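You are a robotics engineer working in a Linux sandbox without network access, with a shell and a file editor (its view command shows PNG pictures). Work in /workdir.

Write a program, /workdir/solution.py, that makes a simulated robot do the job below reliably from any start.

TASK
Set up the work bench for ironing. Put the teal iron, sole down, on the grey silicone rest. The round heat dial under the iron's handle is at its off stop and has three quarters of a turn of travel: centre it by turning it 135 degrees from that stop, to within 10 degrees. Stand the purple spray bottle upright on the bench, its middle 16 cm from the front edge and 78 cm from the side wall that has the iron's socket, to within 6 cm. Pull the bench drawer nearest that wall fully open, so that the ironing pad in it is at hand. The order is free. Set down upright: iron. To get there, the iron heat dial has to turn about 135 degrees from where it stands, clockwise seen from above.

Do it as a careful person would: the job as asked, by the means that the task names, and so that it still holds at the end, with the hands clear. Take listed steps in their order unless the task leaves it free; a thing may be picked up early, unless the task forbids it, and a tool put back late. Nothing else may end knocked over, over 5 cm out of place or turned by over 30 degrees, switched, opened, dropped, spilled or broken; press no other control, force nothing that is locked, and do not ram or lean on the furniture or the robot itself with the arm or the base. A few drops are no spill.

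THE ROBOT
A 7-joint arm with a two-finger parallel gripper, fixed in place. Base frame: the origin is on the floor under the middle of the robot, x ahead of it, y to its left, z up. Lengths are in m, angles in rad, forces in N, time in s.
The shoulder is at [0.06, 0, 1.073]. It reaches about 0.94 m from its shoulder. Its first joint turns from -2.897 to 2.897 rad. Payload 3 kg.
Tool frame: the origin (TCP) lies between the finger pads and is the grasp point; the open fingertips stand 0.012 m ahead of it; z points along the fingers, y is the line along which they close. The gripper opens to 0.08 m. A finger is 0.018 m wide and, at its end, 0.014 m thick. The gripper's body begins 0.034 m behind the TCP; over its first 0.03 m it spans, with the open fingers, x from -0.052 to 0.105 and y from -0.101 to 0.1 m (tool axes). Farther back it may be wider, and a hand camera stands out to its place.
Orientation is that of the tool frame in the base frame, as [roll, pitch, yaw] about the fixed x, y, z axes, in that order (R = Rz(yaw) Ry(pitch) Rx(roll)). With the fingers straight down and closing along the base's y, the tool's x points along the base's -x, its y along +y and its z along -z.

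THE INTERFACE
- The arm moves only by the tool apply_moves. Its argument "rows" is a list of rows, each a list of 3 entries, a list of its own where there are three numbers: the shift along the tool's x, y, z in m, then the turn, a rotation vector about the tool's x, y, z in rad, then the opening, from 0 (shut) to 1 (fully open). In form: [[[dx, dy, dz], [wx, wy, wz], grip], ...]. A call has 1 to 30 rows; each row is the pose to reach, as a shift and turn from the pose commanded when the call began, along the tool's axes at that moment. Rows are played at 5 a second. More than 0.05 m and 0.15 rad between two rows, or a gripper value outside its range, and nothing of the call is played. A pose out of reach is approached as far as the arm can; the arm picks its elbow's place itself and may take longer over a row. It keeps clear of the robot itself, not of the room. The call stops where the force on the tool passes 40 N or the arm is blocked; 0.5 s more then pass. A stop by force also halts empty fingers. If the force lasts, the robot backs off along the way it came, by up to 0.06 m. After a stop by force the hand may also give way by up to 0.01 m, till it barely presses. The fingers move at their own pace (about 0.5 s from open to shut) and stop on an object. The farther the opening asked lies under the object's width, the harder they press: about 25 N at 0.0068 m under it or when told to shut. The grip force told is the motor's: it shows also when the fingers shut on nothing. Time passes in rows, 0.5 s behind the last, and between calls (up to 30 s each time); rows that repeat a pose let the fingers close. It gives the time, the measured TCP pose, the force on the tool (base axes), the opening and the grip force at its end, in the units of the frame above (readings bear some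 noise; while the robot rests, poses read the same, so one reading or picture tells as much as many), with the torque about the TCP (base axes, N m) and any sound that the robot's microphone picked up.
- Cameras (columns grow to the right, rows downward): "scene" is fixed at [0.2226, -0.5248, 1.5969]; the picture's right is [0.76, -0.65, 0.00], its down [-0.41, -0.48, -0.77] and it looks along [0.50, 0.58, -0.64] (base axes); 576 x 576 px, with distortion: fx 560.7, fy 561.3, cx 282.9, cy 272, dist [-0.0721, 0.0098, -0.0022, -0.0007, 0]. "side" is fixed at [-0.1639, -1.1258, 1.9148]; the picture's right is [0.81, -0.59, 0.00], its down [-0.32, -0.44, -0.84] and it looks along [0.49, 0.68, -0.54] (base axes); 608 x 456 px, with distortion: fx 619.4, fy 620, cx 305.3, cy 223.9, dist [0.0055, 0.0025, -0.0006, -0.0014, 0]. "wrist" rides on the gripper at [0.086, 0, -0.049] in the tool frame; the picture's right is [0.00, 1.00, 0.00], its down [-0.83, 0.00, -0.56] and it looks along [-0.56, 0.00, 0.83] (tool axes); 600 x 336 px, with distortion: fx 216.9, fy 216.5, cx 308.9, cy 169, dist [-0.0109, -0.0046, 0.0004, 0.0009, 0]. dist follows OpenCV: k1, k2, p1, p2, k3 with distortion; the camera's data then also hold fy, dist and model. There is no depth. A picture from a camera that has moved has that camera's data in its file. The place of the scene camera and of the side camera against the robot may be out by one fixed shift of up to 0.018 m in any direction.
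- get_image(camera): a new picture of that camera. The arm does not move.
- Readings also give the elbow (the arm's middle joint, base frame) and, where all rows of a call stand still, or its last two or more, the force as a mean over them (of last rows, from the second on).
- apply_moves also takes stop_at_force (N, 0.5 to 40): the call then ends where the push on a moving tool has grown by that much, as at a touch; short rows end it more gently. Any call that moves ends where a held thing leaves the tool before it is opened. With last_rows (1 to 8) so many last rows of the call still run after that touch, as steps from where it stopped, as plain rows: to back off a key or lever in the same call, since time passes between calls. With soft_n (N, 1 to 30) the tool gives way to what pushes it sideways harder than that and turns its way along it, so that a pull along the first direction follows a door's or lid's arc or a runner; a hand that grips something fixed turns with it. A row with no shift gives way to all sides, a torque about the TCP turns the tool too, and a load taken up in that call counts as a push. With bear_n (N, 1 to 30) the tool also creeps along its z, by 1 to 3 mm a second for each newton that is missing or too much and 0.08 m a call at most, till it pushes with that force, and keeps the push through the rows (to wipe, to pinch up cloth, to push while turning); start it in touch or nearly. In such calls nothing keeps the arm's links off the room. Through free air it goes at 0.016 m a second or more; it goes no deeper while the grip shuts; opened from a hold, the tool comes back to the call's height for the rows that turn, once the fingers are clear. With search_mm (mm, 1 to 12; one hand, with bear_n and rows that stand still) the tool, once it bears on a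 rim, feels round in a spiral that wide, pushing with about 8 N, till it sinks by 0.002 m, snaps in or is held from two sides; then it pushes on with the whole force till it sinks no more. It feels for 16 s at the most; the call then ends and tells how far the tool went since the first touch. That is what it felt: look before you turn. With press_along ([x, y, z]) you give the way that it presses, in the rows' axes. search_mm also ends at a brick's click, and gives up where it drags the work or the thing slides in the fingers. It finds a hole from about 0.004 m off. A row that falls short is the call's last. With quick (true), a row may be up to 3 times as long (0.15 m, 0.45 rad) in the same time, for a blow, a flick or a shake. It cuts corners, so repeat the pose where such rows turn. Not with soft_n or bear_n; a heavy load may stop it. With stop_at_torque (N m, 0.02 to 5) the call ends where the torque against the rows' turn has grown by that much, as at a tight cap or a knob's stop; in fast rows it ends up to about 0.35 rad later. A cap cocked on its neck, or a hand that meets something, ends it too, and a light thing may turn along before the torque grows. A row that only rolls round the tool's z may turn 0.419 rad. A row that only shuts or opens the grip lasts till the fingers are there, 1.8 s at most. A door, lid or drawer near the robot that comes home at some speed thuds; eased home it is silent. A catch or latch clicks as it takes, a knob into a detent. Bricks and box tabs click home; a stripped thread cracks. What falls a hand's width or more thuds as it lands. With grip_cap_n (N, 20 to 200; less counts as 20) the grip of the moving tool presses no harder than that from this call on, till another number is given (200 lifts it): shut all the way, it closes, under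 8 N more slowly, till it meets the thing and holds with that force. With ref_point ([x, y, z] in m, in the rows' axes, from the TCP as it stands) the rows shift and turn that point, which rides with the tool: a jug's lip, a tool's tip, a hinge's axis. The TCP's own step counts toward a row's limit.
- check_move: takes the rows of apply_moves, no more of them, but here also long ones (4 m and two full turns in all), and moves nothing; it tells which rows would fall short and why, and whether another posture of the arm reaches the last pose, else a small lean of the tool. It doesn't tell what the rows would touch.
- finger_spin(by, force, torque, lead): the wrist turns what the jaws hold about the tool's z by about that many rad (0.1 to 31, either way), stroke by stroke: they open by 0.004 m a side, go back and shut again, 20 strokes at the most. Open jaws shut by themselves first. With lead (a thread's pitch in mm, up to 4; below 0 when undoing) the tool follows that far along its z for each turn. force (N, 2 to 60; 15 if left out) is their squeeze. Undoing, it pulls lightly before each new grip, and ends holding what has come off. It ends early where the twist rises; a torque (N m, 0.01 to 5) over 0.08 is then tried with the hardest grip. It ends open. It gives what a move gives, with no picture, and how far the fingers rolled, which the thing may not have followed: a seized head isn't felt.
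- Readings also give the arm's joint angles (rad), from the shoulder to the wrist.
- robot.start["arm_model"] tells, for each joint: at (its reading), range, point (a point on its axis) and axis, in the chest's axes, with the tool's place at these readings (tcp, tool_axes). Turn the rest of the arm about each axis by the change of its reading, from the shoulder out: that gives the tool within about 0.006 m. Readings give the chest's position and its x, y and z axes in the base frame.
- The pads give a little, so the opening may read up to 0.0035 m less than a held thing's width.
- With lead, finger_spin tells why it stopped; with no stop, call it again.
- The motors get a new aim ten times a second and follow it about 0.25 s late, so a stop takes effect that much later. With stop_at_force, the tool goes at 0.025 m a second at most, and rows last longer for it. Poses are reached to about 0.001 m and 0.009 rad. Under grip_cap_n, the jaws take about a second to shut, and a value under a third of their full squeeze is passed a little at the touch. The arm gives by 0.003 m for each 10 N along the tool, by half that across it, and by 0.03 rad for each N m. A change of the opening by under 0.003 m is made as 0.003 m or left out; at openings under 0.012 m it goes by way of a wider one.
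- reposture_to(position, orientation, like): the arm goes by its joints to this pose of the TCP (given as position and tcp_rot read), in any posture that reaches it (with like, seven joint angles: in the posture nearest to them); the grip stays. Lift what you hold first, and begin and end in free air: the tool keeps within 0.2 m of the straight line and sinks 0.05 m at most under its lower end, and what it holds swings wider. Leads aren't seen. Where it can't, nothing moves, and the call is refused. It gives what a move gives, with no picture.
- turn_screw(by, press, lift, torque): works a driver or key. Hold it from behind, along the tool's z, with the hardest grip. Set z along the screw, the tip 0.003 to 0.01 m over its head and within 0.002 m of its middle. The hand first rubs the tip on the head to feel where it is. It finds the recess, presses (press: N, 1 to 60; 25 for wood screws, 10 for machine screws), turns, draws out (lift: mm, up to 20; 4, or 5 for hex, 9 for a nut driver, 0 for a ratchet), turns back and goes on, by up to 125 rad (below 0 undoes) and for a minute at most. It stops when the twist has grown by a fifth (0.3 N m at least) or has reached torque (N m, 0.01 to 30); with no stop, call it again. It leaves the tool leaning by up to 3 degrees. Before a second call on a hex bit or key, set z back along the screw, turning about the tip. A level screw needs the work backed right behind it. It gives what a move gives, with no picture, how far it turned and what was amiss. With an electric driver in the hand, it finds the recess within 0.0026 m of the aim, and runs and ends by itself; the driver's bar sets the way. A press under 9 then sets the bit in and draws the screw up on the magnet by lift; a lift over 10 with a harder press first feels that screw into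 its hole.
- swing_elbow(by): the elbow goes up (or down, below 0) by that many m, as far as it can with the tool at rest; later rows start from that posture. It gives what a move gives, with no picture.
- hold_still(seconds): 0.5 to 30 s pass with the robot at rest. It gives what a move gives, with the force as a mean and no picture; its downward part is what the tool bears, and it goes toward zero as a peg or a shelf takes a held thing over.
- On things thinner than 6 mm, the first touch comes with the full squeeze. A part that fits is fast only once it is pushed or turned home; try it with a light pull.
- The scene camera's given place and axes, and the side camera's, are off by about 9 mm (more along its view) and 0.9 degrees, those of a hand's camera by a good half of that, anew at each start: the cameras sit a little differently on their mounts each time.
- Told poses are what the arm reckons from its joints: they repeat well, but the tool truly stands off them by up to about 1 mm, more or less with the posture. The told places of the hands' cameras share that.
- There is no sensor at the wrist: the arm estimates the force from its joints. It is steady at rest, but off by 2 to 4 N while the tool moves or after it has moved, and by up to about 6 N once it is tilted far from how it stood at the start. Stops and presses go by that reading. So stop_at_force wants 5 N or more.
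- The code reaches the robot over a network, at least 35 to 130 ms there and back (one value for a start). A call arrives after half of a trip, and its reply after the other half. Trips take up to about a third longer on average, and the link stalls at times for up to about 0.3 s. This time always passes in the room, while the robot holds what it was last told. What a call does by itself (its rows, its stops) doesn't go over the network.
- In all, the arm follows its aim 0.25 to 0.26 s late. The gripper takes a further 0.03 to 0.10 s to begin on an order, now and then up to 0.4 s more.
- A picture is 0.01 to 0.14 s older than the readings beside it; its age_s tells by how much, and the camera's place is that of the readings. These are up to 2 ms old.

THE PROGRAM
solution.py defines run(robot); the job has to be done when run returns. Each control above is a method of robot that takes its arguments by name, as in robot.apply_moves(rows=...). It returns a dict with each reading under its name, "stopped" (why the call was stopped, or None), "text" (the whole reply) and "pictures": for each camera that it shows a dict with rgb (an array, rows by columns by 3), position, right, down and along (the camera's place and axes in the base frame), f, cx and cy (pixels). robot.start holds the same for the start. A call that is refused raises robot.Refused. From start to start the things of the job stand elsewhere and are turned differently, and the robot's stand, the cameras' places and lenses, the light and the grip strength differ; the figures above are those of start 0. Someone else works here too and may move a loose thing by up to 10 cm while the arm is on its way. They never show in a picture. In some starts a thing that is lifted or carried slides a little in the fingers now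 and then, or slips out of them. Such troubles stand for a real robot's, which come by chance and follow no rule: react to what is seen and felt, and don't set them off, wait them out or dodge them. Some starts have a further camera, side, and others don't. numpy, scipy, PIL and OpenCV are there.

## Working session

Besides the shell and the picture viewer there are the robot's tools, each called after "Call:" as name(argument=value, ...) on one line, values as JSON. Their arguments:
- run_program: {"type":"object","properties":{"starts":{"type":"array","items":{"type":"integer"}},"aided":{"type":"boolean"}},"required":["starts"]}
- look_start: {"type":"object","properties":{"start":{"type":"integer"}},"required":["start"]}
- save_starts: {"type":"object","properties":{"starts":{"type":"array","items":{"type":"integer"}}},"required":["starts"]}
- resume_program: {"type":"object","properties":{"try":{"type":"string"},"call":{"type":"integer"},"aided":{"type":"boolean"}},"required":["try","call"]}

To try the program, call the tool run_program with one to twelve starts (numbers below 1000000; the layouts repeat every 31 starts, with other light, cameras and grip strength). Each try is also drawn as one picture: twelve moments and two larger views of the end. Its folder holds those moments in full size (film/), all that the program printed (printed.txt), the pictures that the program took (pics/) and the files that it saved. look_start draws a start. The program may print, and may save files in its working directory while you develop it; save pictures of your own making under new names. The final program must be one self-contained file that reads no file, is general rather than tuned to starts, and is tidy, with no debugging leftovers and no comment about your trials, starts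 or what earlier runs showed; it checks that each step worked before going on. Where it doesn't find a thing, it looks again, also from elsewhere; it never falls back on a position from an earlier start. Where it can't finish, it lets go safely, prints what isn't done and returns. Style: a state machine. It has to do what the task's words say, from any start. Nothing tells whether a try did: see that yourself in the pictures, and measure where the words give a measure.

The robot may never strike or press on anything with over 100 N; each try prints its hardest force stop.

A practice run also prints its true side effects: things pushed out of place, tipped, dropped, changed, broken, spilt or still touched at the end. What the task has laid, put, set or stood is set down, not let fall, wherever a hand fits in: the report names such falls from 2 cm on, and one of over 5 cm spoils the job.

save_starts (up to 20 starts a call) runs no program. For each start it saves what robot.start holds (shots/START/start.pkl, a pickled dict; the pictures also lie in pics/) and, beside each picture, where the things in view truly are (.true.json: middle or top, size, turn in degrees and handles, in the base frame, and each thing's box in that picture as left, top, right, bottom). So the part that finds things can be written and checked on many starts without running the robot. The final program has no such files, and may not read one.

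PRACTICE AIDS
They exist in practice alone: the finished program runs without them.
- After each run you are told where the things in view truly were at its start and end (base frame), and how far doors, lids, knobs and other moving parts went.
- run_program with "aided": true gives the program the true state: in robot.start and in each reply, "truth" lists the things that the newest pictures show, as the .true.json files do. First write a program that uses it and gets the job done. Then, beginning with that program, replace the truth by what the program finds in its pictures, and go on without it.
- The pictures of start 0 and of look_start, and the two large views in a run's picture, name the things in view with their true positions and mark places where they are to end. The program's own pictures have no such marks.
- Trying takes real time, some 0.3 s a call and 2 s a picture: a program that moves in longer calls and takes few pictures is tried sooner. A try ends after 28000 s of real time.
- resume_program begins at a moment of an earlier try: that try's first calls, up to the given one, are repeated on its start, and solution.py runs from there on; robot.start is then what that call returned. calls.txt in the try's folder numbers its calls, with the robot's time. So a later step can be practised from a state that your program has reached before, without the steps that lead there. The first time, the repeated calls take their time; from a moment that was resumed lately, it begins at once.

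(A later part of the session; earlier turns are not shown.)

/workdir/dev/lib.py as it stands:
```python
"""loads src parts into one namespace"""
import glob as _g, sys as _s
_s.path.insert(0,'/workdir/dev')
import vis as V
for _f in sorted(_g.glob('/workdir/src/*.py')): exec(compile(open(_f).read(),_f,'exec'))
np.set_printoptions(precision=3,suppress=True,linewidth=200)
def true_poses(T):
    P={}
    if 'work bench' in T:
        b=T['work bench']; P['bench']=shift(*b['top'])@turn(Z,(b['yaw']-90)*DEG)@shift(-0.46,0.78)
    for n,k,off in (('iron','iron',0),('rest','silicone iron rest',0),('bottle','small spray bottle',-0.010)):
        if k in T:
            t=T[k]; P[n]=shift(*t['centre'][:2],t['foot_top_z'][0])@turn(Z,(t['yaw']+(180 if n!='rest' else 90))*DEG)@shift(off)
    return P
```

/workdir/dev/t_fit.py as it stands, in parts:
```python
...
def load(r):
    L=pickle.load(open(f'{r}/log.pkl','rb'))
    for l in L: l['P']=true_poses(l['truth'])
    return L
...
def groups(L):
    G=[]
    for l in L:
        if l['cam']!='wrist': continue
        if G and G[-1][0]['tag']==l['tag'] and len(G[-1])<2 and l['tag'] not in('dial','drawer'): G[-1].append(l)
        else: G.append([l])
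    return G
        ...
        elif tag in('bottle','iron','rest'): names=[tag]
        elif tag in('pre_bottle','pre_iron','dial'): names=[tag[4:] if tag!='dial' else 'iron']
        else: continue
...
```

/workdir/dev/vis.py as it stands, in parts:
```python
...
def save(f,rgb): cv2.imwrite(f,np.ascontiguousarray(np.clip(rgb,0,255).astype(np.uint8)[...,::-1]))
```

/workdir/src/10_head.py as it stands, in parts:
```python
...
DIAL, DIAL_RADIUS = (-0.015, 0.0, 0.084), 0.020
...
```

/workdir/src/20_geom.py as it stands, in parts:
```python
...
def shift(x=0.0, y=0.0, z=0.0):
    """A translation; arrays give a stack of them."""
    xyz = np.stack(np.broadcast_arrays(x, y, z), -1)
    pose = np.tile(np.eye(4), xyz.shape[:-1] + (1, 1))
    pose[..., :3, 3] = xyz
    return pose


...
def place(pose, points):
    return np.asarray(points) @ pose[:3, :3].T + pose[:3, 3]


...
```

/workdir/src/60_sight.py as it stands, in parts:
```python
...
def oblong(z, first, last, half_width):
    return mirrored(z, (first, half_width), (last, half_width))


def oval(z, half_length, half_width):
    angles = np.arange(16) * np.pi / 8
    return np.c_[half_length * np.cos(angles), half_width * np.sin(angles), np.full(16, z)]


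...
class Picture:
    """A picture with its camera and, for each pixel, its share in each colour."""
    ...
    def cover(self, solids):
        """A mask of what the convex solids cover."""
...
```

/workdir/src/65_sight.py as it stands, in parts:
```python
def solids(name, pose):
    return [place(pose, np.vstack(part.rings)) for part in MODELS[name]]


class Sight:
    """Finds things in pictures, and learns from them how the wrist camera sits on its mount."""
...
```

View /tmp/m.png

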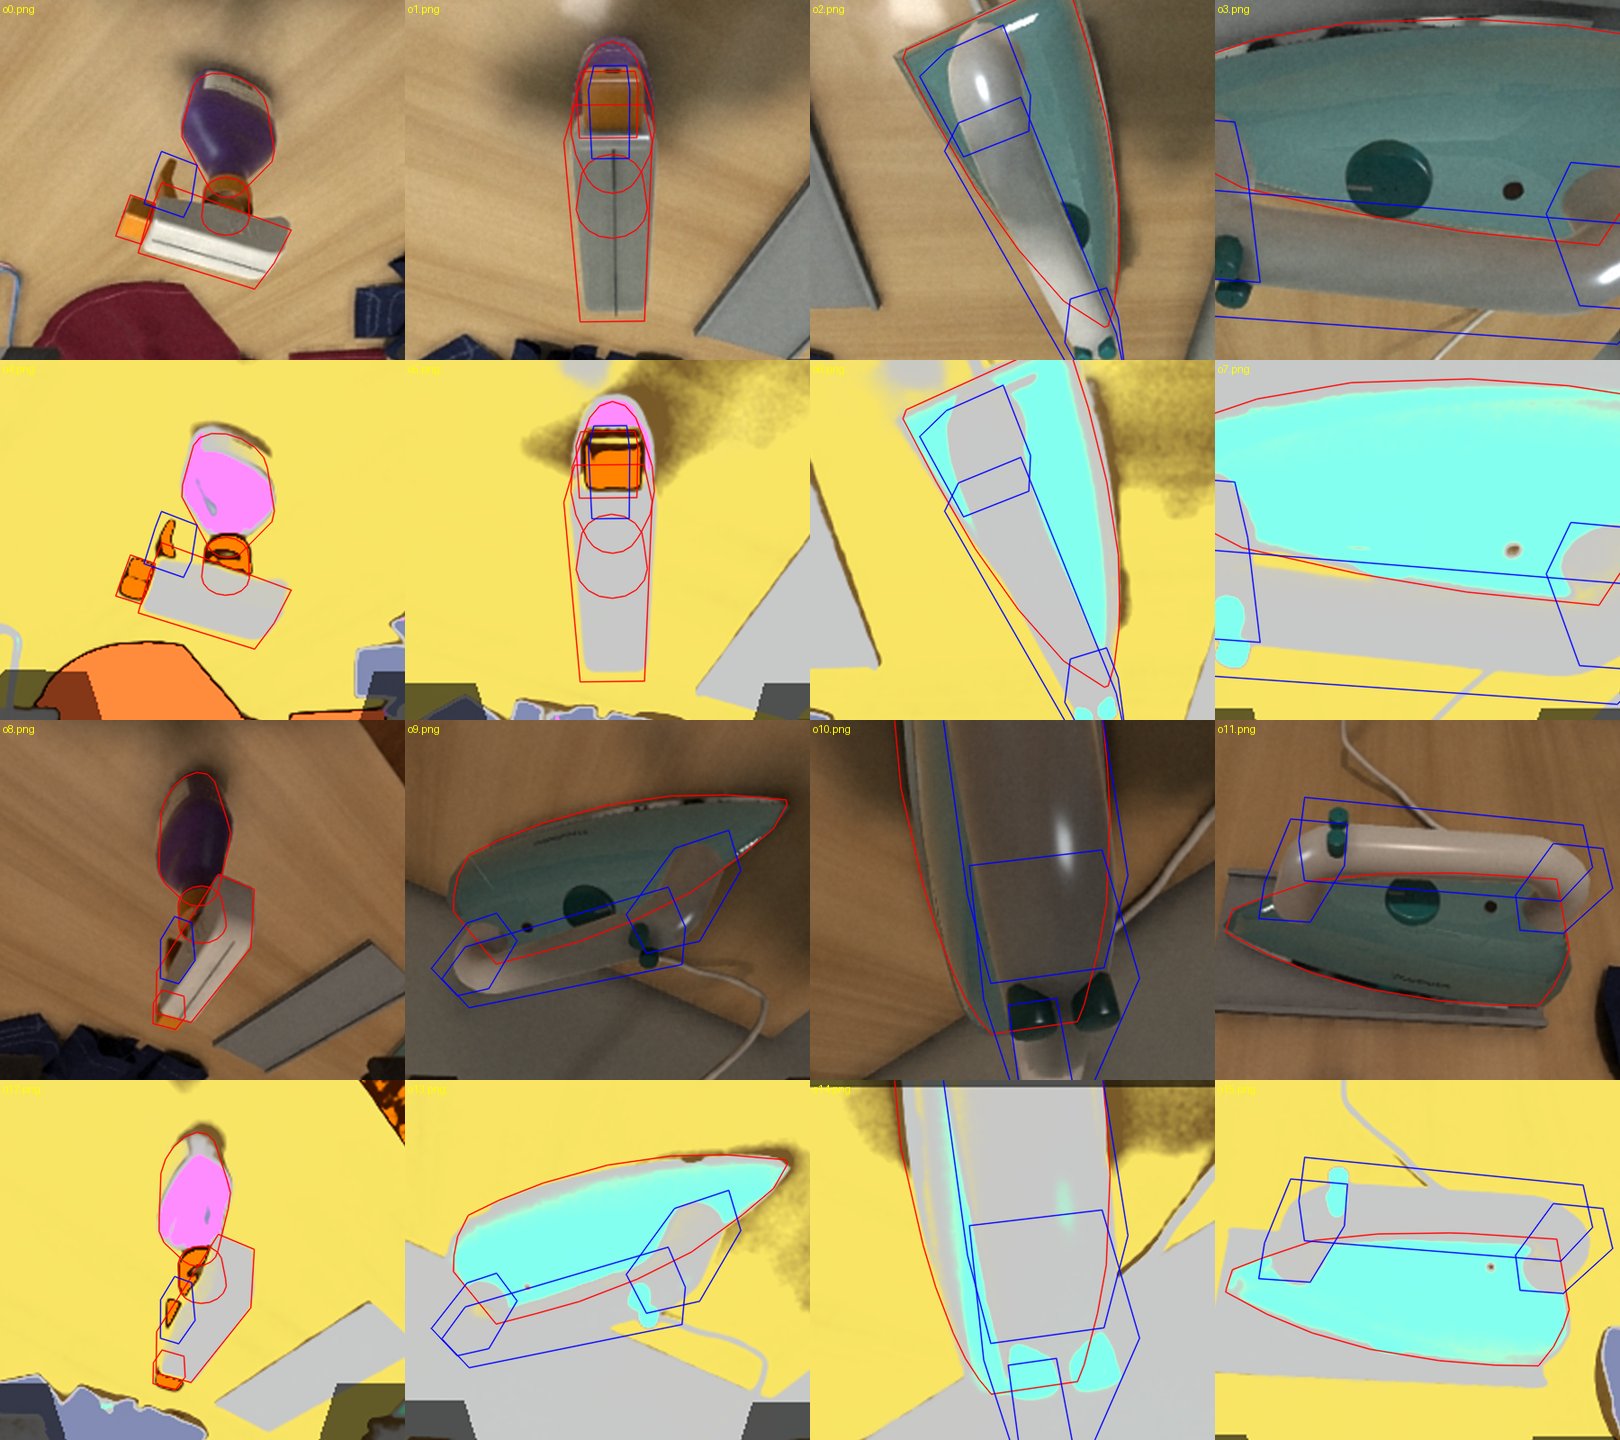

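```bash
cd /workdir/dev; cat > tints.py <<'E'
from t_fit import *
from scipy.cluster.vq import kmeans2
D={k:[] for k in('teal','purple','rest','head','wood','dial')}; rng=np.random.default_rng(0); W=[]
er=lambda m,k:cv2.erode(m,np.ones((k,k)))>0
for r in sorted(glob.glob('../runs/0[01][09]_*')):
    L=load(r); S=Sight(); w=[]
    for g in groups(L):
        if g[0]['tag'] in('survey','rest','final'): S.fit({n:g[0]['P'][n] for n in('bench','rest')},[Picture(l['pic'],l['pose']) for l in g],g[0]['P'])
    for l in L:
        if l['tag'] not in('survey','bottle','iron','rest','dial','pre_iron','pre_bottle') or l['cam']!='wrist': continue
        p=Picture(l['pic'],l['pose']); S.aim([p]); P=l['P']; I=solids('iron',P['iron']); B=solids('bottle',P['bottle']); R=solids('rest',P['rest']); t=p.tint-p.wood; w.append(p.wood)
        al=p.cover(I+B)
        dial=p.cover([place(P['iron']@shift(DIAL[0]),oval(.084,.02,.02))])
        M=dict(teal=er(p.cover(I[:1]),3)&er(1-p.cover(I[1:]+B),5)&er(1-dial,7),purple=er(p.cover([place(P['bottle'],np.vstack(MODELS['bottle'][0].rings[1:]))]),3)&er(1-p.cover(B[1:]),5),
               rest=er(p.cover(R),5)&er(1-al,9),head=er(p.cover(B[1:2]),5),dial=er(dial,5)&er(1-p.cover(I[1:]),5),
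               wood=~er(1-p.cover(I+B+R),31)&er(1-p.cover(I+B+R),9)&er(p.cover([place(P['bench'],oblong(0,0,.45,.4)-[0,.45,0])]),3))
        for k,m in M.items():
            v=t[m&(p.clear>0)]
            if len(v)>30: D[k].append(v[rng.integers(0,len(v),200)])
    print(r,np.mean(w,0),np.std(w,0),np.abs(w-np.median(w,0)).max(0))
im=np.full((700,700,3),255,np.uint8)
for (k,v),c in zip(D.items(),((0,180,160),(150,0,200),(90,90,90),(0,0,255),(200,140,0),(0,80,0))):
    v=np.vstack(v); cen,lab=kmeans2(v,4,minit='++',seed=1); print(k,[(c_.round(2).tolist(),round((lab==i).mean(),2)) for i,c_ in enumerate(cen)])
    u=np.int32((v+[1.0,.4])*400).clip(0,699)[::3]; im[699-u[:,1],u[:,0]]=c
for a in np.arange(-1,.8,.2): cv2.putText(im,'%.1f'%a,(int((a+1)*400),695),0,.4,(0,0,0)); 
for a in np.arange(-.2,1.3,.2): cv2.putText(im,'%.1f'%a,(0,699-int((a+.4)*400)),0,.4,(0,0,0))
V.save('/tmp/m.png',im)
E
python3 tints.py 2>&1 | sed 's/np.float64//g'
```

```text
../runs/009_start6 [ 0.178 -0.356] [0.005 0.006] [0.009 0.012]
../runs/010_start0 [ 0.207 -0.398] [0.004 0.008] [0.008 0.016]
../runs/010_start16 [ 0.267 -0.389] [0.002 0.005] [0.005 0.011]
../runs/010_start21 [ 0.294 -0.418] [0.003 0.011] [0.007 0.019]
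../runs/010_start29 [ 0.221 -0.361] [0.009 0.019] [0.032 0.076]
../runs/010_start4 [ 0.227 -0.394] [0.003 0.008] [0.007 0.019]
../runs/010_start9 [ 0.25  -0.395] [0.003 0.007] [0.007 0.015]
teal [([-0.14, 0.15], (0.07)), ([-0.5, 0.32], (0.49)), ([-0.42, 0.29], (0.3)), ([-0.28, 0.25], (0.14))]
purple [([0.07, 0.34], (0.09)), ([0.26, 0.95], (0.42)), ([-0.03, 0.63], (0.17)), ([0.16, 0.78], (0.33))]
rest [([-0.2, 0.32], (0.44)), ([-0.16, 0.26], (0.02)), ([-0.22, 0.33], (0.53)), ([-0.04, 0.09], (0.01))]
head [([-0.09, 0.19], (0.31)), ([0.3, -0.84], (0.03)), ([0.17, -0.14], (0.04)), ([-0.17, 0.28], (0.63))]
wood [([-0.04, 0.1], (0.07)), ([0.0, -0.01], (0.41)), ([0.02, -0.04], (0.22)), ([-0.01, 0.03], (0.29))]
dial [([-1.03, 0.32], (0.33)), ([-0.56, 0.3], (0.09)), ([-1.25, 0.32], (0.26)), ([-0.84, 0.31], (0.32))]
```

View /tmp/m.png

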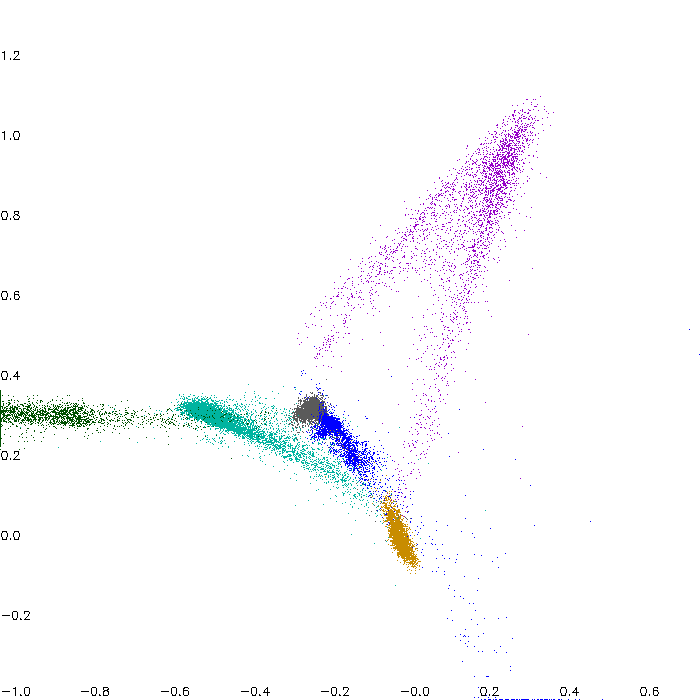

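```bash
cd /workdir; ls; wc -l src/*.py dev/*.py; cat src/10_head.py src/20_geom.py src/30_arm.py
```

```text
dev
pics
runs
shots
solution.py
src
start0
summ.py
   27 src/10_head.py
   74 src/20_geom.py
  135 src/30_arm.py
  151 src/40_scene.py
   66 src/50_driver.py
  175 src/60_sight.py
   74 src/65_sight.py
   85 dev/aided1.py
   32 dev/ba.py
   53 dev/base.py
   66 dev/calib1.py
   12 dev/cls.py
   15 dev/cord.py
   16 dev/feas.py
   12 dev/ident.py
   32 dev/kin0.py
   14 dev/lib.py
   13 dev/mosaic.py
   22 dev/ovl.py
   50 dev/pads.py
   12 dev/t_bench.py
   35 dev/t_fit.py
   27 dev/tints.py
   31 dev/vis.py
 1229 total
"""Sets up the work bench for ironing: spray bottle, iron, heat dial and drawer.

Poses are 4x4 matrices in the base frame. The bench's own frame has its origin on the top, in the
corner of front edge and side wall; its x runs into the bench and its y towards that wall.
"""
from collections import namedtuple

import cv2
import numpy as np
from scipy.optimize import least_squares
from scipy.spatial.transform import Rotation

X, Y, Z = range(3)
DEG = np.pi / 180

# What the task asks for.
BOTTLE_SPOT = (0.16, -0.78)
DIAL_GOAL = 135 * DEG

# Sizes of the bench and of the things. A thing's origin lies under its middle, its x points to its nose.
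TOP_HEIGHT, TOP_DEPTH, TOP_LENGTH = 0.76, 0.92, 1.56
BAR = (-0.007, -0.327, -0.105)
DRAWER_TRAVEL = 0.33
REST_THICKNESS = 0.006
HANDLE_HEIGHT = 0.128
DIAL, DIAL_RADIUS = (-0.015, 0.0, 0.084), 0.020
HEAD_HEIGHT = 0.208
# ---------------------------------------------------------------- geometry

def shift(x=0.0, y=0.0, z=0.0):
    """A translation; arrays give a stack of them."""
    xyz = np.stack(np.broadcast_arrays(x, y, z), -1)
    pose = np.tile(np.eye(4), xyz.shape[:-1] + (1, 1))
    pose[..., :3, 3] = xyz
    return pose


def turn(axis, angle):
    """A rotation about X, Y or Z; an array gives a stack of them."""
    i, j = (axis + 1) % 3, (axis + 2) % 3
    pose = np.tile(np.eye(4), np.shape(angle) + (1, 1))
    pose[..., i, i] = pose[..., j, j] = np.cos(angle)
    pose[..., j, i], pose[..., i, j] = np.sin(angle), -np.sin(angle)
    return pose


def make_pose(position, rotation):
    pose = shift(*position)
    pose[:3, :3] = rotation.as_matrix()
    return pose


def along(position, direction):
    """A pose whose z runs along the direction."""
    x, y, z = direction
    return shift(*position) @ turn(Z, np.arctan2(y, x)) @ turn(Y, np.arctan2(np.hypot(x, y), z))


def place(pose, points):
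    return np.asarray(points) @ pose[:3, :3].T + pose[:3, 3]


def heading(pose):
    return np.arctan2(pose[..., 1, 0], pose[..., 0, 0])


def wrap(angle, period=2 * np.pi):
    return (angle + period / 2) % period - period / 2


def between(a, b):
    """Shift and rotation vector that lead from pose a to pose b, in a's axes."""
    step = np.linalg.inv(a) @ b
    return step[:3, 3], Rotation.from_matrix(step[:3, :3]).as_rotvec()


def distance(a, b):
    return np.linalg.norm(a[..., :3, 3] - b[..., :3, 3], axis=-1)


DOWN = turn(Y, np.pi)

# An obstacle: a box between two corners in a frame, grown by pad all round.
Box = namedtuple('Box', 'pose low high pad')


def rod(pose, a, b, radius):
    span = np.subtract(b, a)
    return Box(pose @ along(a, span), (0, 0, 0), (0, 0, np.linalg.norm(span)), radius)


def slack(centres, radii, boxes):
    """Least gap between spheres (centres: ... x 3 x spheres) and each box (result: ... x boxes)."""
    gaps = []
    for box in boxes:
        back = (shift(*np.add(box.low, box.high) / -2) @ np.linalg.inv(box.pose)).astype(np.float32)
        half = np.float32(np.subtract(box.high, box.low) / 2)[:, None]
        out = np.abs(back[..., :3, :3] @ centres + back[..., :3, 3:]) - half
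        depth = np.minimum(out.max(-2), 0)
        gaps.append((np.sqrt((np.maximum(out, 0) ** 2).sum(-2)) + depth - radii).min(-1) - box.pad)
    return np.stack(np.broadcast_arrays(*gaps), -1)
# ---------------------------------------------------------------- the arm's model and planning

STAND = [Box(np.eye(4), (-0.2, -0.125, 0.69), (0.165, 0.225, 0.74), 0.015),
         Box(np.eye(4), (-0.08, -0.08, 0.0), (0.08, 0.08, 0.69), 0.02),
         rod(np.eye(4), (-0.17, 0.17, 0.74), (-0.17, 0.17, 2.0), 0.07)]
TRUNK = rod(np.eye(4), (0.06, 0, 0.74), (0.06, 0, 1.1), 0.13)
COMFORT = 0.03

Plan = namedtuple('Plan', 'poses joints choice')


def hand_spheres(opening):
    """Rows of x, y, z and radius that cover the hand, in the tool's frame."""
    spheres = [(0.09, 0, -0.058, 0.024), (0.055, 0, -0.078, 0.015), (0, 0, -0.125, 0.047),
               (-0.042, 0, -0.055, 0.014), (-0.04, 0, -0.08, 0.018), (0, -0.06, -0.13, 0.035)]
    for side in (-1, 1):
        spheres += [(0, side * (opening / 2 + 0.006), 0.003, 0.010), (0, side * (opening / 2 + 0.013), -0.02, 0.013),
                    (0, side * 0.075, -0.092, 0.03), (0, side * 0.03, -0.092, 0.032)]
        spheres += [(side * 0.011, y, -0.045, 0.012) for y in np.linspace(-0.091, 0.091, 9)]
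    return np.array(spheres)


class Arm:
    """Kinematics for many postures at once, and the searches built on them."""

    def __init__(self, start):
        model = start['arm_model']
        chest = make_pose(start['chest position'], Rotation.from_matrix(np.transpose(start['chest axes'])))
        frames = [chest @ along(point, axis) for point, axis in zip(model['point'], model['axis'])]
        frames.append(chest @ make_pose(model['tcp'], Rotation.from_matrix(np.transpose(model['tool_axes']))))
        self.links = [frames[0]] + [np.linalg.inv(a) @ b for a, b in zip(frames, frames[1:])]
        self.zero = np.array(model['at'])
        self.low, self.high = np.transpose(model['range'])
        self.low[3], self.high[3], self.high[5] = 0.6, 2.9, 2.5  # neither stretched out nor folded onto itself
        self.shoulder = frames[1]
        self.random = np.random.default_rng(0)

    def frames(self, joints):
        """The frames of the seven joints and the tool: 8 x ... x 3 x 4."""
        cos, sin = np.cos(joints - self.zero)[..., None], np.sin(joints - self.zero)[..., None]
        frames = np.empty((8,) + joints.shape[:-1] + (3, 4))
        frames[0] = self.links[0][:3]
        for i in range(7):
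            frame, c, s = frames[i], cos[..., i, :], sin[..., i, :]
            frame[..., X], frame[..., Y] = c * frame[..., X] + s * frame[..., Y], c * frame[..., Y] - s * frame[..., X]
            frames[i + 1] = (frame.reshape(-1, 4) @ self.links[i + 1]).reshape(frame.shape)
        return frames

    def tool(self, joints):
        return np.vstack([self.frames(joints)[7], (0, 0, 0, 1)])

    def solve(self, goals, joints, steps):
        """Takes the least joint motion towards the goals, as the robot does; gives the joints and the miss."""
        for step in range(steps + 1):
            frames = self.frames(joints)
            tool, axes = frames[7], frames[:7, ..., Z]
            twist = np.cross(tool[..., :3], goals[..., :3, :3], axis=-2).sum(-1) / 2
            error = np.concatenate([goals[..., :3, 3] - tool[..., 3], twist], -1)
            if step == steps:
                return joints, np.linalg.norm(error, axis=-1) + 3 - (tool[..., :3] * goals[..., :3, :3]).sum((-1, -2))
            jacobian = np.concatenate([np.cross(axes, tool[..., 3] - frames[:7, ..., 3]), axes], -1).transpose(1, 0, 2)
            gram = jacobian.transpose(0, 2, 1) @ jacobian + 1e-4 * np.eye(6)
            move = (jacobian @ np.linalg.solve(gram, error[..., None]))[..., 0]
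            move /= np.maximum(1, np.abs(move).max(1, keepdims=True) / 0.5)
            joints = np.clip(joints + move, self.low, self.high)

    def gaps(self, joints, boxes, opening):
        """The arm's gap to each box, to its stand and to its own trunk."""
        frames = self.frames(joints)
        shoulder, elbow, wrist, flange = (frames[i, ..., 3] for i in (1, 3, 5, 6))
        across, tool = frames[5, ..., Z], frames[7]
        limbs = [(elbow, 0.09), (0.35 * shoulder + 0.65 * frames[2, ..., 3], 0.075), (0.7 * elbow + 0.3 * wrist, 0.085),
                 (0.35 * elbow + 0.65 * wrist, 0.075), (wrist + 0.04 * across, 0.065), (wrist - 0.04 * across, 0.065),
                 (flange - 0.115 * tool[..., Z], 0.055), (flange - 0.06 * tool[..., Z], 0.05)]
        hand = hand_spheres(opening)
        centres = np.concatenate([np.stack([centre for centre, _ in limbs], -1),
                                  tool[..., :3] @ hand[:, :3].T + tool[..., 3:]], -1).astype(np.float32)
        radii = np.float32([radius for _, radius in limbs] + list(hand[:, 3]))
        return np.concatenate([slack(centres, radii, boxes + STAND), slack(centres[..., 4:], radii[4:], [TRUNK])], -1)

    def search(self, task, bounds, now, opening, tries=1200):
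        """Finds the best choice within the bounds, with the postures for it; None if nothing fits.

        task turns choices (one column each) into tool paths, the boxes in their way, the gaps of
        what is carried, and a cost.
        """
        low, high = np.transpose(bounds)
        choices = self.random.uniform(low, high, (tries, len(low)))
        seeds = self.random.uniform((-1, -0.6, -1.3, 1.0, -2, 0.5, -3.3), (1.8, 1.3, 1.3, 2.5, 2, 1.8, 1.7), (tries, 7))
        seeds[:tries // 5] = now
        best, best_cost = None, np.inf
        for spread in (0.12, 0.07, 0.04, 0.02, 0):
            poses = task(*choices.T[..., None])[0]
            joints, miss = self.solve(poses[:, 0], seeds, 16)
            keep = np.argsort(np.maximum(miss, 1e-3), kind='stable')[:tries // 2]
            choices, path, miss = choices[keep], [joints[keep]], miss[keep]
            poses, boxes, load_gaps, cost = task(*choices.T[..., None])
            for k in range(1, poses.shape[1]):
                joints, error = self.solve(poses[:, k], path[-1], 3)
                path.append(joints)
                miss = np.maximum(miss, error)
            path = np.stack(path, 1)
            gaps = np.c_[self.gaps(path, boxes, opening).min(1), load_gaps]
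            margin = np.minimum(path - self.low, self.high - path).min(1)
            fault = np.maximum(miss - 0.002, 0) + np.maximum(-gaps, 0).sum(1) + np.maximum(0.03 - margin, 0).sum(1) / 5
            cost = (cost.ravel() + 10 * (fault > 0) + 300 * fault + (np.maximum(1 - gaps / COMFORT, 0) ** 2).sum(1)
                    + 2 * (np.maximum(1 - margin / 0.35, 0) ** 2).sum(1) + 0.1 * np.linalg.norm(path[:, 0] - now, axis=1)
                    + 0.3 * (np.diff(path, axis=1) ** 2).sum((1, 2)))
            order = np.argsort(cost)
            first = order[0]
            if fault[first] == 0 and cost[first] < best_cost:
                best, best_cost = Plan(poses[first], path[first], choices[first]), cost[first]
            parents = np.resize(order[:max(4, int(spread * 300))], tries // 6)
            noise = self.random.normal(0, spread, (len(parents), len(low) + 7))
            choices = np.clip(choices[parents] + noise[:, 7:] * (high - low), low, high)
            seeds = path[parents, 0] + 3 * noise[:, :7]
        return best

    def route(self, start, goal, boxes, opening):
        """Postures that lead from start to goal, straight in the joints and clear of the boxes; or None."""
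        ends = self.gaps(np.array([start, goal]), boxes, opening)
        steps = np.linspace(0, 1, 16)[:, None]
        for spread, count in ((0, 1), (0.3, 60), (0.6, 150), (1.0, 300), (1.0, 300)):
            stops = np.tile(np.linspace(start, goal, 4), (count, 1, 1))
            detour = self.random.normal(0, spread, (count, 1, 7)) + self.random.normal(0, spread / 2, (count, 2, 7))
            stops[:, 1:3] = np.clip(stops[:, 1:3] + detour, self.low + 0.1, self.high - 0.1)
            path = (stops[:, :-1, None] + steps * np.diff(stops, axis=1)[:, :, None]).reshape(count, -1, 7)
            # Where an end is tight, the gap asked for grows with the way from it.
            wanted = np.minimum.reduce([np.minimum(end + 0.02 * np.linalg.norm(path - q, axis=-1, keepdims=True) - 0.003, 0.02)
                                        for end, q in zip(ends, (start, goal))])
            clear = (self.gaps(path, boxes, opening) >= wanted).all((1, 2))
            if clear.any():
                length = np.linalg.norm(np.diff(stops, axis=1), axis=-1).sum(1)
                return [goal] if spread == 0 else list(stops[np.argmin(np.where(clear, length, np.inf)), 1:])
        return None
```

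```bash
cd /workdir; cat src/40_scene.py src/50_driver.py
```

```text
# ---------------------------------------------------------------- the scene and the moves in it

def iron_boxes(pose):
    handle = [(-0.118, 0, 0.07), (-0.118, 0, 0.105), (-0.085, 0, 0.131), (0.045, 0, 0.126), (0.078, 0, 0.06)]
    return [Box(pose, (-0.135, -0.05, 0), (0.06, 0.05, 0.03), 0.005), Box(pose, (-0.135, -0.022, 0), (0.11, 0.022, 0.064), 0.005),
            rod(pose, (0.046, -0.008, 0.143), (0.046, 0.008, 0.143), 0.008)] + [
        rod(pose, a, b, 0.017) for a, b in zip(handle, handle[1:])]


def bottle_boxes(pose):
    return [rod(pose, (0, 0, 0), (0, 0, 0.12), 0.05), Box(pose, (-0.06, -0.012, 0.15), (0.06, 0.012, 0.222), 0.004)]


def rest_box(pose):
    return Box(pose, (-0.148, -0.07, 0), (0.148, 0.07, 0.012), 0.005)


def drawer_box(bench, pulled):
    return Box(bench @ shift(-pulled), (BAR[X] + 0.03, BAR[Y] - 0.2, -0.19), (0.4, BAR[Y] + 0.2, -0.06), 0.0)


def outline_gaps(poses, outline, boxes):
    """Least gap of a carried thing (outline: its points) to each box, over each of its paths."""
    return slack(poses[..., :3, :3] @ np.transpose(outline) + poses[..., :3, 3:], 0, boxes).min(1)


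def ramp(*values):
    return np.array(values, float)


IRON_OUTLINE = [(x, side * y, 0.02) for x, y in ((0.14, 0), (0.06, 0.036), (-0.04, 0.055), (-0.14, 0.057)) for side in (-1, 1)]
IRON_LIFT, BOTTLE_LIFT = 0.035, 0.018
FINGERTIP = 0.012
WRIST_CAMERA = make_pose((0.0863, 0, -0.0495), Rotation.from_rotvec((-0.4675, -0.4675, 1.5197)))


class Scene:
    """Where things are believed to be. Its tasks describe moves for Arm.search."""

    def __init__(self):
        self.poses = {}
        self.pulled = 0.0

    def wall(self):
        return Box(self.poses['bench'], (-3, 0, -1), (3, 1, 2), 0.02)

    def laundry(self):
        return Box(self.poses['bench'], (0.52, -TOP_LENGTH, 0), (TOP_DEPTH, -0.2, 0.08), 0.0)

    def boxes(self, but=None):
        """All that the arm has to keep clear of."""
        bench = self.poses['bench']
        boxes = [self.wall(), self.laundry(),
                 Box(bench, (0, -TOP_LENGTH, -0.04), (TOP_DEPTH, 0, 0), 0.006),
                 Box(bench, (0.025, -TOP_LENGTH, -TOP_HEIGHT), (TOP_DEPTH, 0, -0.04), 0.0),
                 Box(bench, (-0.5, -0.07, 0.18), (-0.28, 0, 0.3), 0.015),  # the door's handle
                 Box(bench, (0.0, -0.03, 0.42), (0.4, 0, 0.62), 0.02),  # light switch and socket
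                 Box(bench, (0.38, -TOP_LENGTH, 0.56), (TOP_DEPTH, 0, 1.5), 0.0)]  # the hangers on their rail
        if but != 'drawer':
            boxes.append(drawer_box(bench, self.pulled))
        for name, shape in (('iron', iron_boxes), ('bottle', bottle_boxes)):
            if name in self.poses and name != but:
                boxes += shape(self.poses[name])
        return boxes

    def carry_bottle(self):
        """Down onto the spray head, across to the bottle's spot, and up again."""
        start, goal = self.poses['bottle'], self.poses['bench'] @ shift(*BOTTLE_SPOT)
        way = goal[:3, 3] - start[:3, 3]
        share = ramp(0, 0, 0, 0.25, 0.5, 0.75, 1, 1, 1)
        lift = BOTTLE_LIFT * ramp(0, 0, 1, 1, 1, 1, 1, 0, 0)
        back = 0.07 * ramp(1, 0, 0, 0, 0, 0, 0, 0, 1)
        others = iron_boxes(self.poses['iron'])[:2] + [self.wall()]

        def task(flip, roll, pitch, spin):
            bottle = shift(way[X] * share, way[Y] * share, lift) @ start @ turn(Z, spin * share)
            grasp = shift(z=HEAD_HEIGHT) @ turn(Z, np.pi * np.floor(flip)) @ turn(X, roll) @ turn(Y, pitch) @ DOWN
            return (bottle @ grasp @ shift(z=-back), self.boxes('bottle') + bottle_boxes(bottle),
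                    outline_gaps(bottle, [(0, 0, 0.05)], others) - 0.04, 20 * roll ** 2 + 3 * pitch ** 2 + 0.3 * spin ** 2)
        return task, [(0, 1.99), (-0.15, 0.15), (-0.5, 0.5), (-1.5, 1.5)]

    def carry_iron(self, direct):
        """Takes the iron to the rest, or else to a free spot from where that is easier."""
        start, rest, bench = self.poses['iron'], self.poses['rest'], self.poses['bench']
        share = np.r_[0, 0, np.linspace(0, 1, 9), 1, 1]
        lift = IRON_LIFT * np.r_[0, 0, np.ones(9), 0, 0]
        back = 0.07 * np.r_[1, np.zeros(11), 1]
        askew = wrap(heading(rest) - heading(start), np.pi)
        others = [self.wall()._replace(pad=0.005), self.laundry()] + bottle_boxes(self.poses['bottle'])[:1]

        def carry(goal, spin, flip, roll, pitch, grip_at, delay):
            way = goal[..., :3, 3] - start[:3, 3]
            iron = (shift(way[..., X] * share, way[..., Y] * share, way[..., Z] * share + lift) @ start
                    @ turn(Z, spin * np.clip((share - delay) / (1 - delay), 0, 1)))
            grasp = shift(grip_at, 0, HANDLE_HEIGHT) @ turn(X, roll) @ turn(Y, pitch) @ turn(Z, np.pi * np.floor(flip)) @ DOWN
            cost = 1.5 * roll ** 2 + 3 * pitch ** 2 + 0.25 * spin ** 2 + 2000 * (grip_at + 0.02) ** 2
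            return iron, iron @ grasp @ shift(z=-back), outline_gaps(iron[:, 3:], IRON_OUTLINE, others), cost

        def onto_rest(half_turns, *grip):
            iron, tool, gaps, cost = carry(rest @ shift(z=REST_THICKNESS), askew + np.pi * np.round(half_turns), *grip)
            return tool, self.boxes('iron') + iron_boxes(iron), gaps, cost

        def nearer(x, y, spin, *grip):
            goal = bench @ shift(x, y)
            iron, tool, gaps, cost = carry(goal, spin, *grip)
            edge = Box(bench, (-1, -2, -1), (0, 0, 1), 0.0)
            gaps = np.c_[gaps, outline_gaps(iron[:, -1:], IRON_OUTLINE, [rest_box(rest), edge])]
            cost = cost + 2 * wrap(askew - spin, np.pi) ** 2 + 10 * np.linalg.norm(goal[..., :2, 3], axis=-1)
            return tool, self.boxes('iron') + iron_boxes(iron), gaps, cost

        grip = [(0, 1.99), (-0.9, 0.9), (-0.6, 0.6), (-0.045, 0.005), (0, 0.5)]
        return (onto_rest, [(-1.2, 1.2)] + grip) if direct else (nearer, [(0.08, 0.35), (-0.4, -0.12), (-1.6, 1.6)] + grip)

    def stroke_dial(self):
        """Shut fingertips come in under the handle, lean on the dial's rim and roll it along."""
        iron = self.poses['iron']
        back, sideways = ramp(0.07, 0.012, 0.012, 0.012), ramp(0, 0, -0.014, 0.014)

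        def task(side, slope, swing, lean):
            rim = iron @ shift(*DIAL) @ turn(Z, np.pi * (np.floor(side) - 0.5) + swing) @ shift(-DIAL_RADIUS)
            tool = rim @ turn(Y, np.pi / 2 + slope) @ turn(X, lean) @ shift(y=sideways, z=-FINGERTIP - back)
            cost = 20 * (slope - 50 * DEG) ** 2 + 8 * swing ** 2 + 20 * lean ** 2
            return tool, self.boxes(), np.zeros((len(side), 0)), cost
        return task, [(0, 1.99), (42 * DEG, 58 * DEG), (-0.5, 0.5), (-0.35, 0.35)]

    def pull_drawer(self, until):
        """Pinches the bar and draws it out; the hand may pivot a little on the bar."""
        bench = self.poses['bench']
        share = np.r_[0, np.linspace(0, 1, 9), 1]
        back = 0.05 * np.r_[1, np.zeros(9), 1]
        pulled = self.pulled + (until - self.pulled) * share

        def task(flip, slope, swing, more_slope, more_swing, off_middle):
            tool = (bench @ shift(BAR[X] - pulled, BAR[Y] + off_middle, BAR[Z])
                    @ turn(Y, slope + more_slope * share) @ turn(Z, swing + more_swing * share)
                    @ turn(Y, np.pi / 2) @ turn(Z, np.pi * (np.floor(flip) - 0.5)) @ shift(z=-back))
            cost = 6 * more_slope ** 2 + 6 * more_swing ** 2 + 2 * swing ** 2 + slope ** 2 + 500 * off_middle ** 2
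            return tool, self.boxes('drawer') + [drawer_box(bench, pulled)], np.zeros((len(flip), 0)), cost
        return task, [(0, 1.99), (-0.2, 0.9), (-0.8, 0.8), (-0.25, 0.25), (-0.25, 0.25), (-0.025, 0.025)]

    def view(self, target, reach, slope, bearing, spread, level=False):
        """Points the wrist camera at the target, so that it shows clear of the fingers."""
        def task(flip, roll, far, steep, swing):
            camera = (shift(*target) @ turn(Z, bearing + swing) @ turn(Y, np.pi / 2 + steep)
                      @ turn(Z, np.pi * (np.floor(flip) - 0.5) + roll) @ shift(z=-far) @ turn(X, -0.15))
            cost = (((far - np.mean(reach)) / np.ptp(reach)) ** 2 + ((steep - np.mean(slope)) / np.ptp(slope)) ** 2
                    + 0.3 * (swing / spread) ** 2 + 0.3 * roll ** 2)
            boxes = [box._replace(pad=box.pad + 0.015) for box in self.boxes()]
            return camera @ np.linalg.inv(WRIST_CAMERA), boxes, np.zeros((len(flip), 0)), cost
        rolls = (-0.25, 0.25) if level else (-1.57, 1.57)
        return task, [(0, 1.99), rolls, reach, slope, (-spread, spread)]
# ---------------------------------------------------------------- moving the robot

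class Setback(Exception):
    """A step did not go as meant; the state machine looks again and decides anew."""


class Driver:
    """Turns poses and postures into the robot's calls and keeps its newest readings."""

    def __init__(self, robot):
        self.robot, self.readings = robot, robot.start
        self.arm = Arm(robot.start)
        self.opening = robot.start["grip_width"]

    @property
    def pose(self):
        return make_pose(self.readings['position'], Rotation.from_euler('xyz', self.readings['tcp_rot']))

    @property
    def joints(self):
        return np.array(self.readings['joint angles'])

    @property
    def width(self):
        return self.readings['grip_width']

    def follow(self, poses, step=0.03, twist=0.1, **options):
        """Goes through the poses in straight lines, step m and twist rad a row. Tells why it stopped, if it did."""
        path = [self.pose]
        for goal in np.reshape(poses, (-1, 4, 4)):
            origin, (way, spin) = path[-1], between(path[-1], goal)
            count = int(max(np.linalg.norm(way) / step, np.linalg.norm(spin) / twist)) + 1
            path += [origin @ make_pose(way * k / count, Rotation.from_rotvec(spin * k / count)) for k in range(1, count + 1)]
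        for first in range(1, len(path), 30):
            rows = [[part.tolist() for part in between(path[first - 1], pose)] + [min(self.opening / 0.08, 1.0)]
                    for pose in path[first:first + 30]]
            self.readings = self.robot.apply_moves(rows=rows, **options)
            if self.readings['stopped']:
                return self.readings['stopped']
            if 'out of reach' in self.readings['text'] and distance(self.pose, path[first + len(rows) - 1]) > 0.008:
                raise Setback('the arm fell short of a pose')
        return None

    def advance(self, way, **options):
        """Moves along the fingers."""
        return self.follow(self.pose @ shift(z=way), **options)

    def grip(self, opening):
        self.opening = opening
        self.readings = self.robot.apply_moves(rows=[[[0, 0, 0], [0, 0, 0], min(opening / 0.08, 1.0)]] * 3)

    def travel(self, goal, boxes):
        """Brings the empty hand to a posture through free air."""
        stops = self.arm.route(self.joints, goal, boxes, self.opening)
        if stops is None:
            raise Setback('no free way for the arm')
        for start, stop in zip([self.joints] + stops, stops):
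            for joints in np.linspace(start, stop, int(np.linalg.norm(stop - start) / 0.8) + 2)[1:]:
                pose = self.arm.tool(joints)
                self.readings = self.robot.reposture_to(position=pose[:3, 3].tolist(), like=joints.tolist(),
                                                        orientation=Rotation.from_matrix(pose[:3, :3]).as_euler('xyz').tolist())
                if self.readings['stopped'] or np.abs(self.joints - joints).max() > 0.3:
                    raise Setback('the arm did not get to its posture')

    def picture(self, camera):
        return self.robot.get_image(camera=camera)['pictures'][camera]
```

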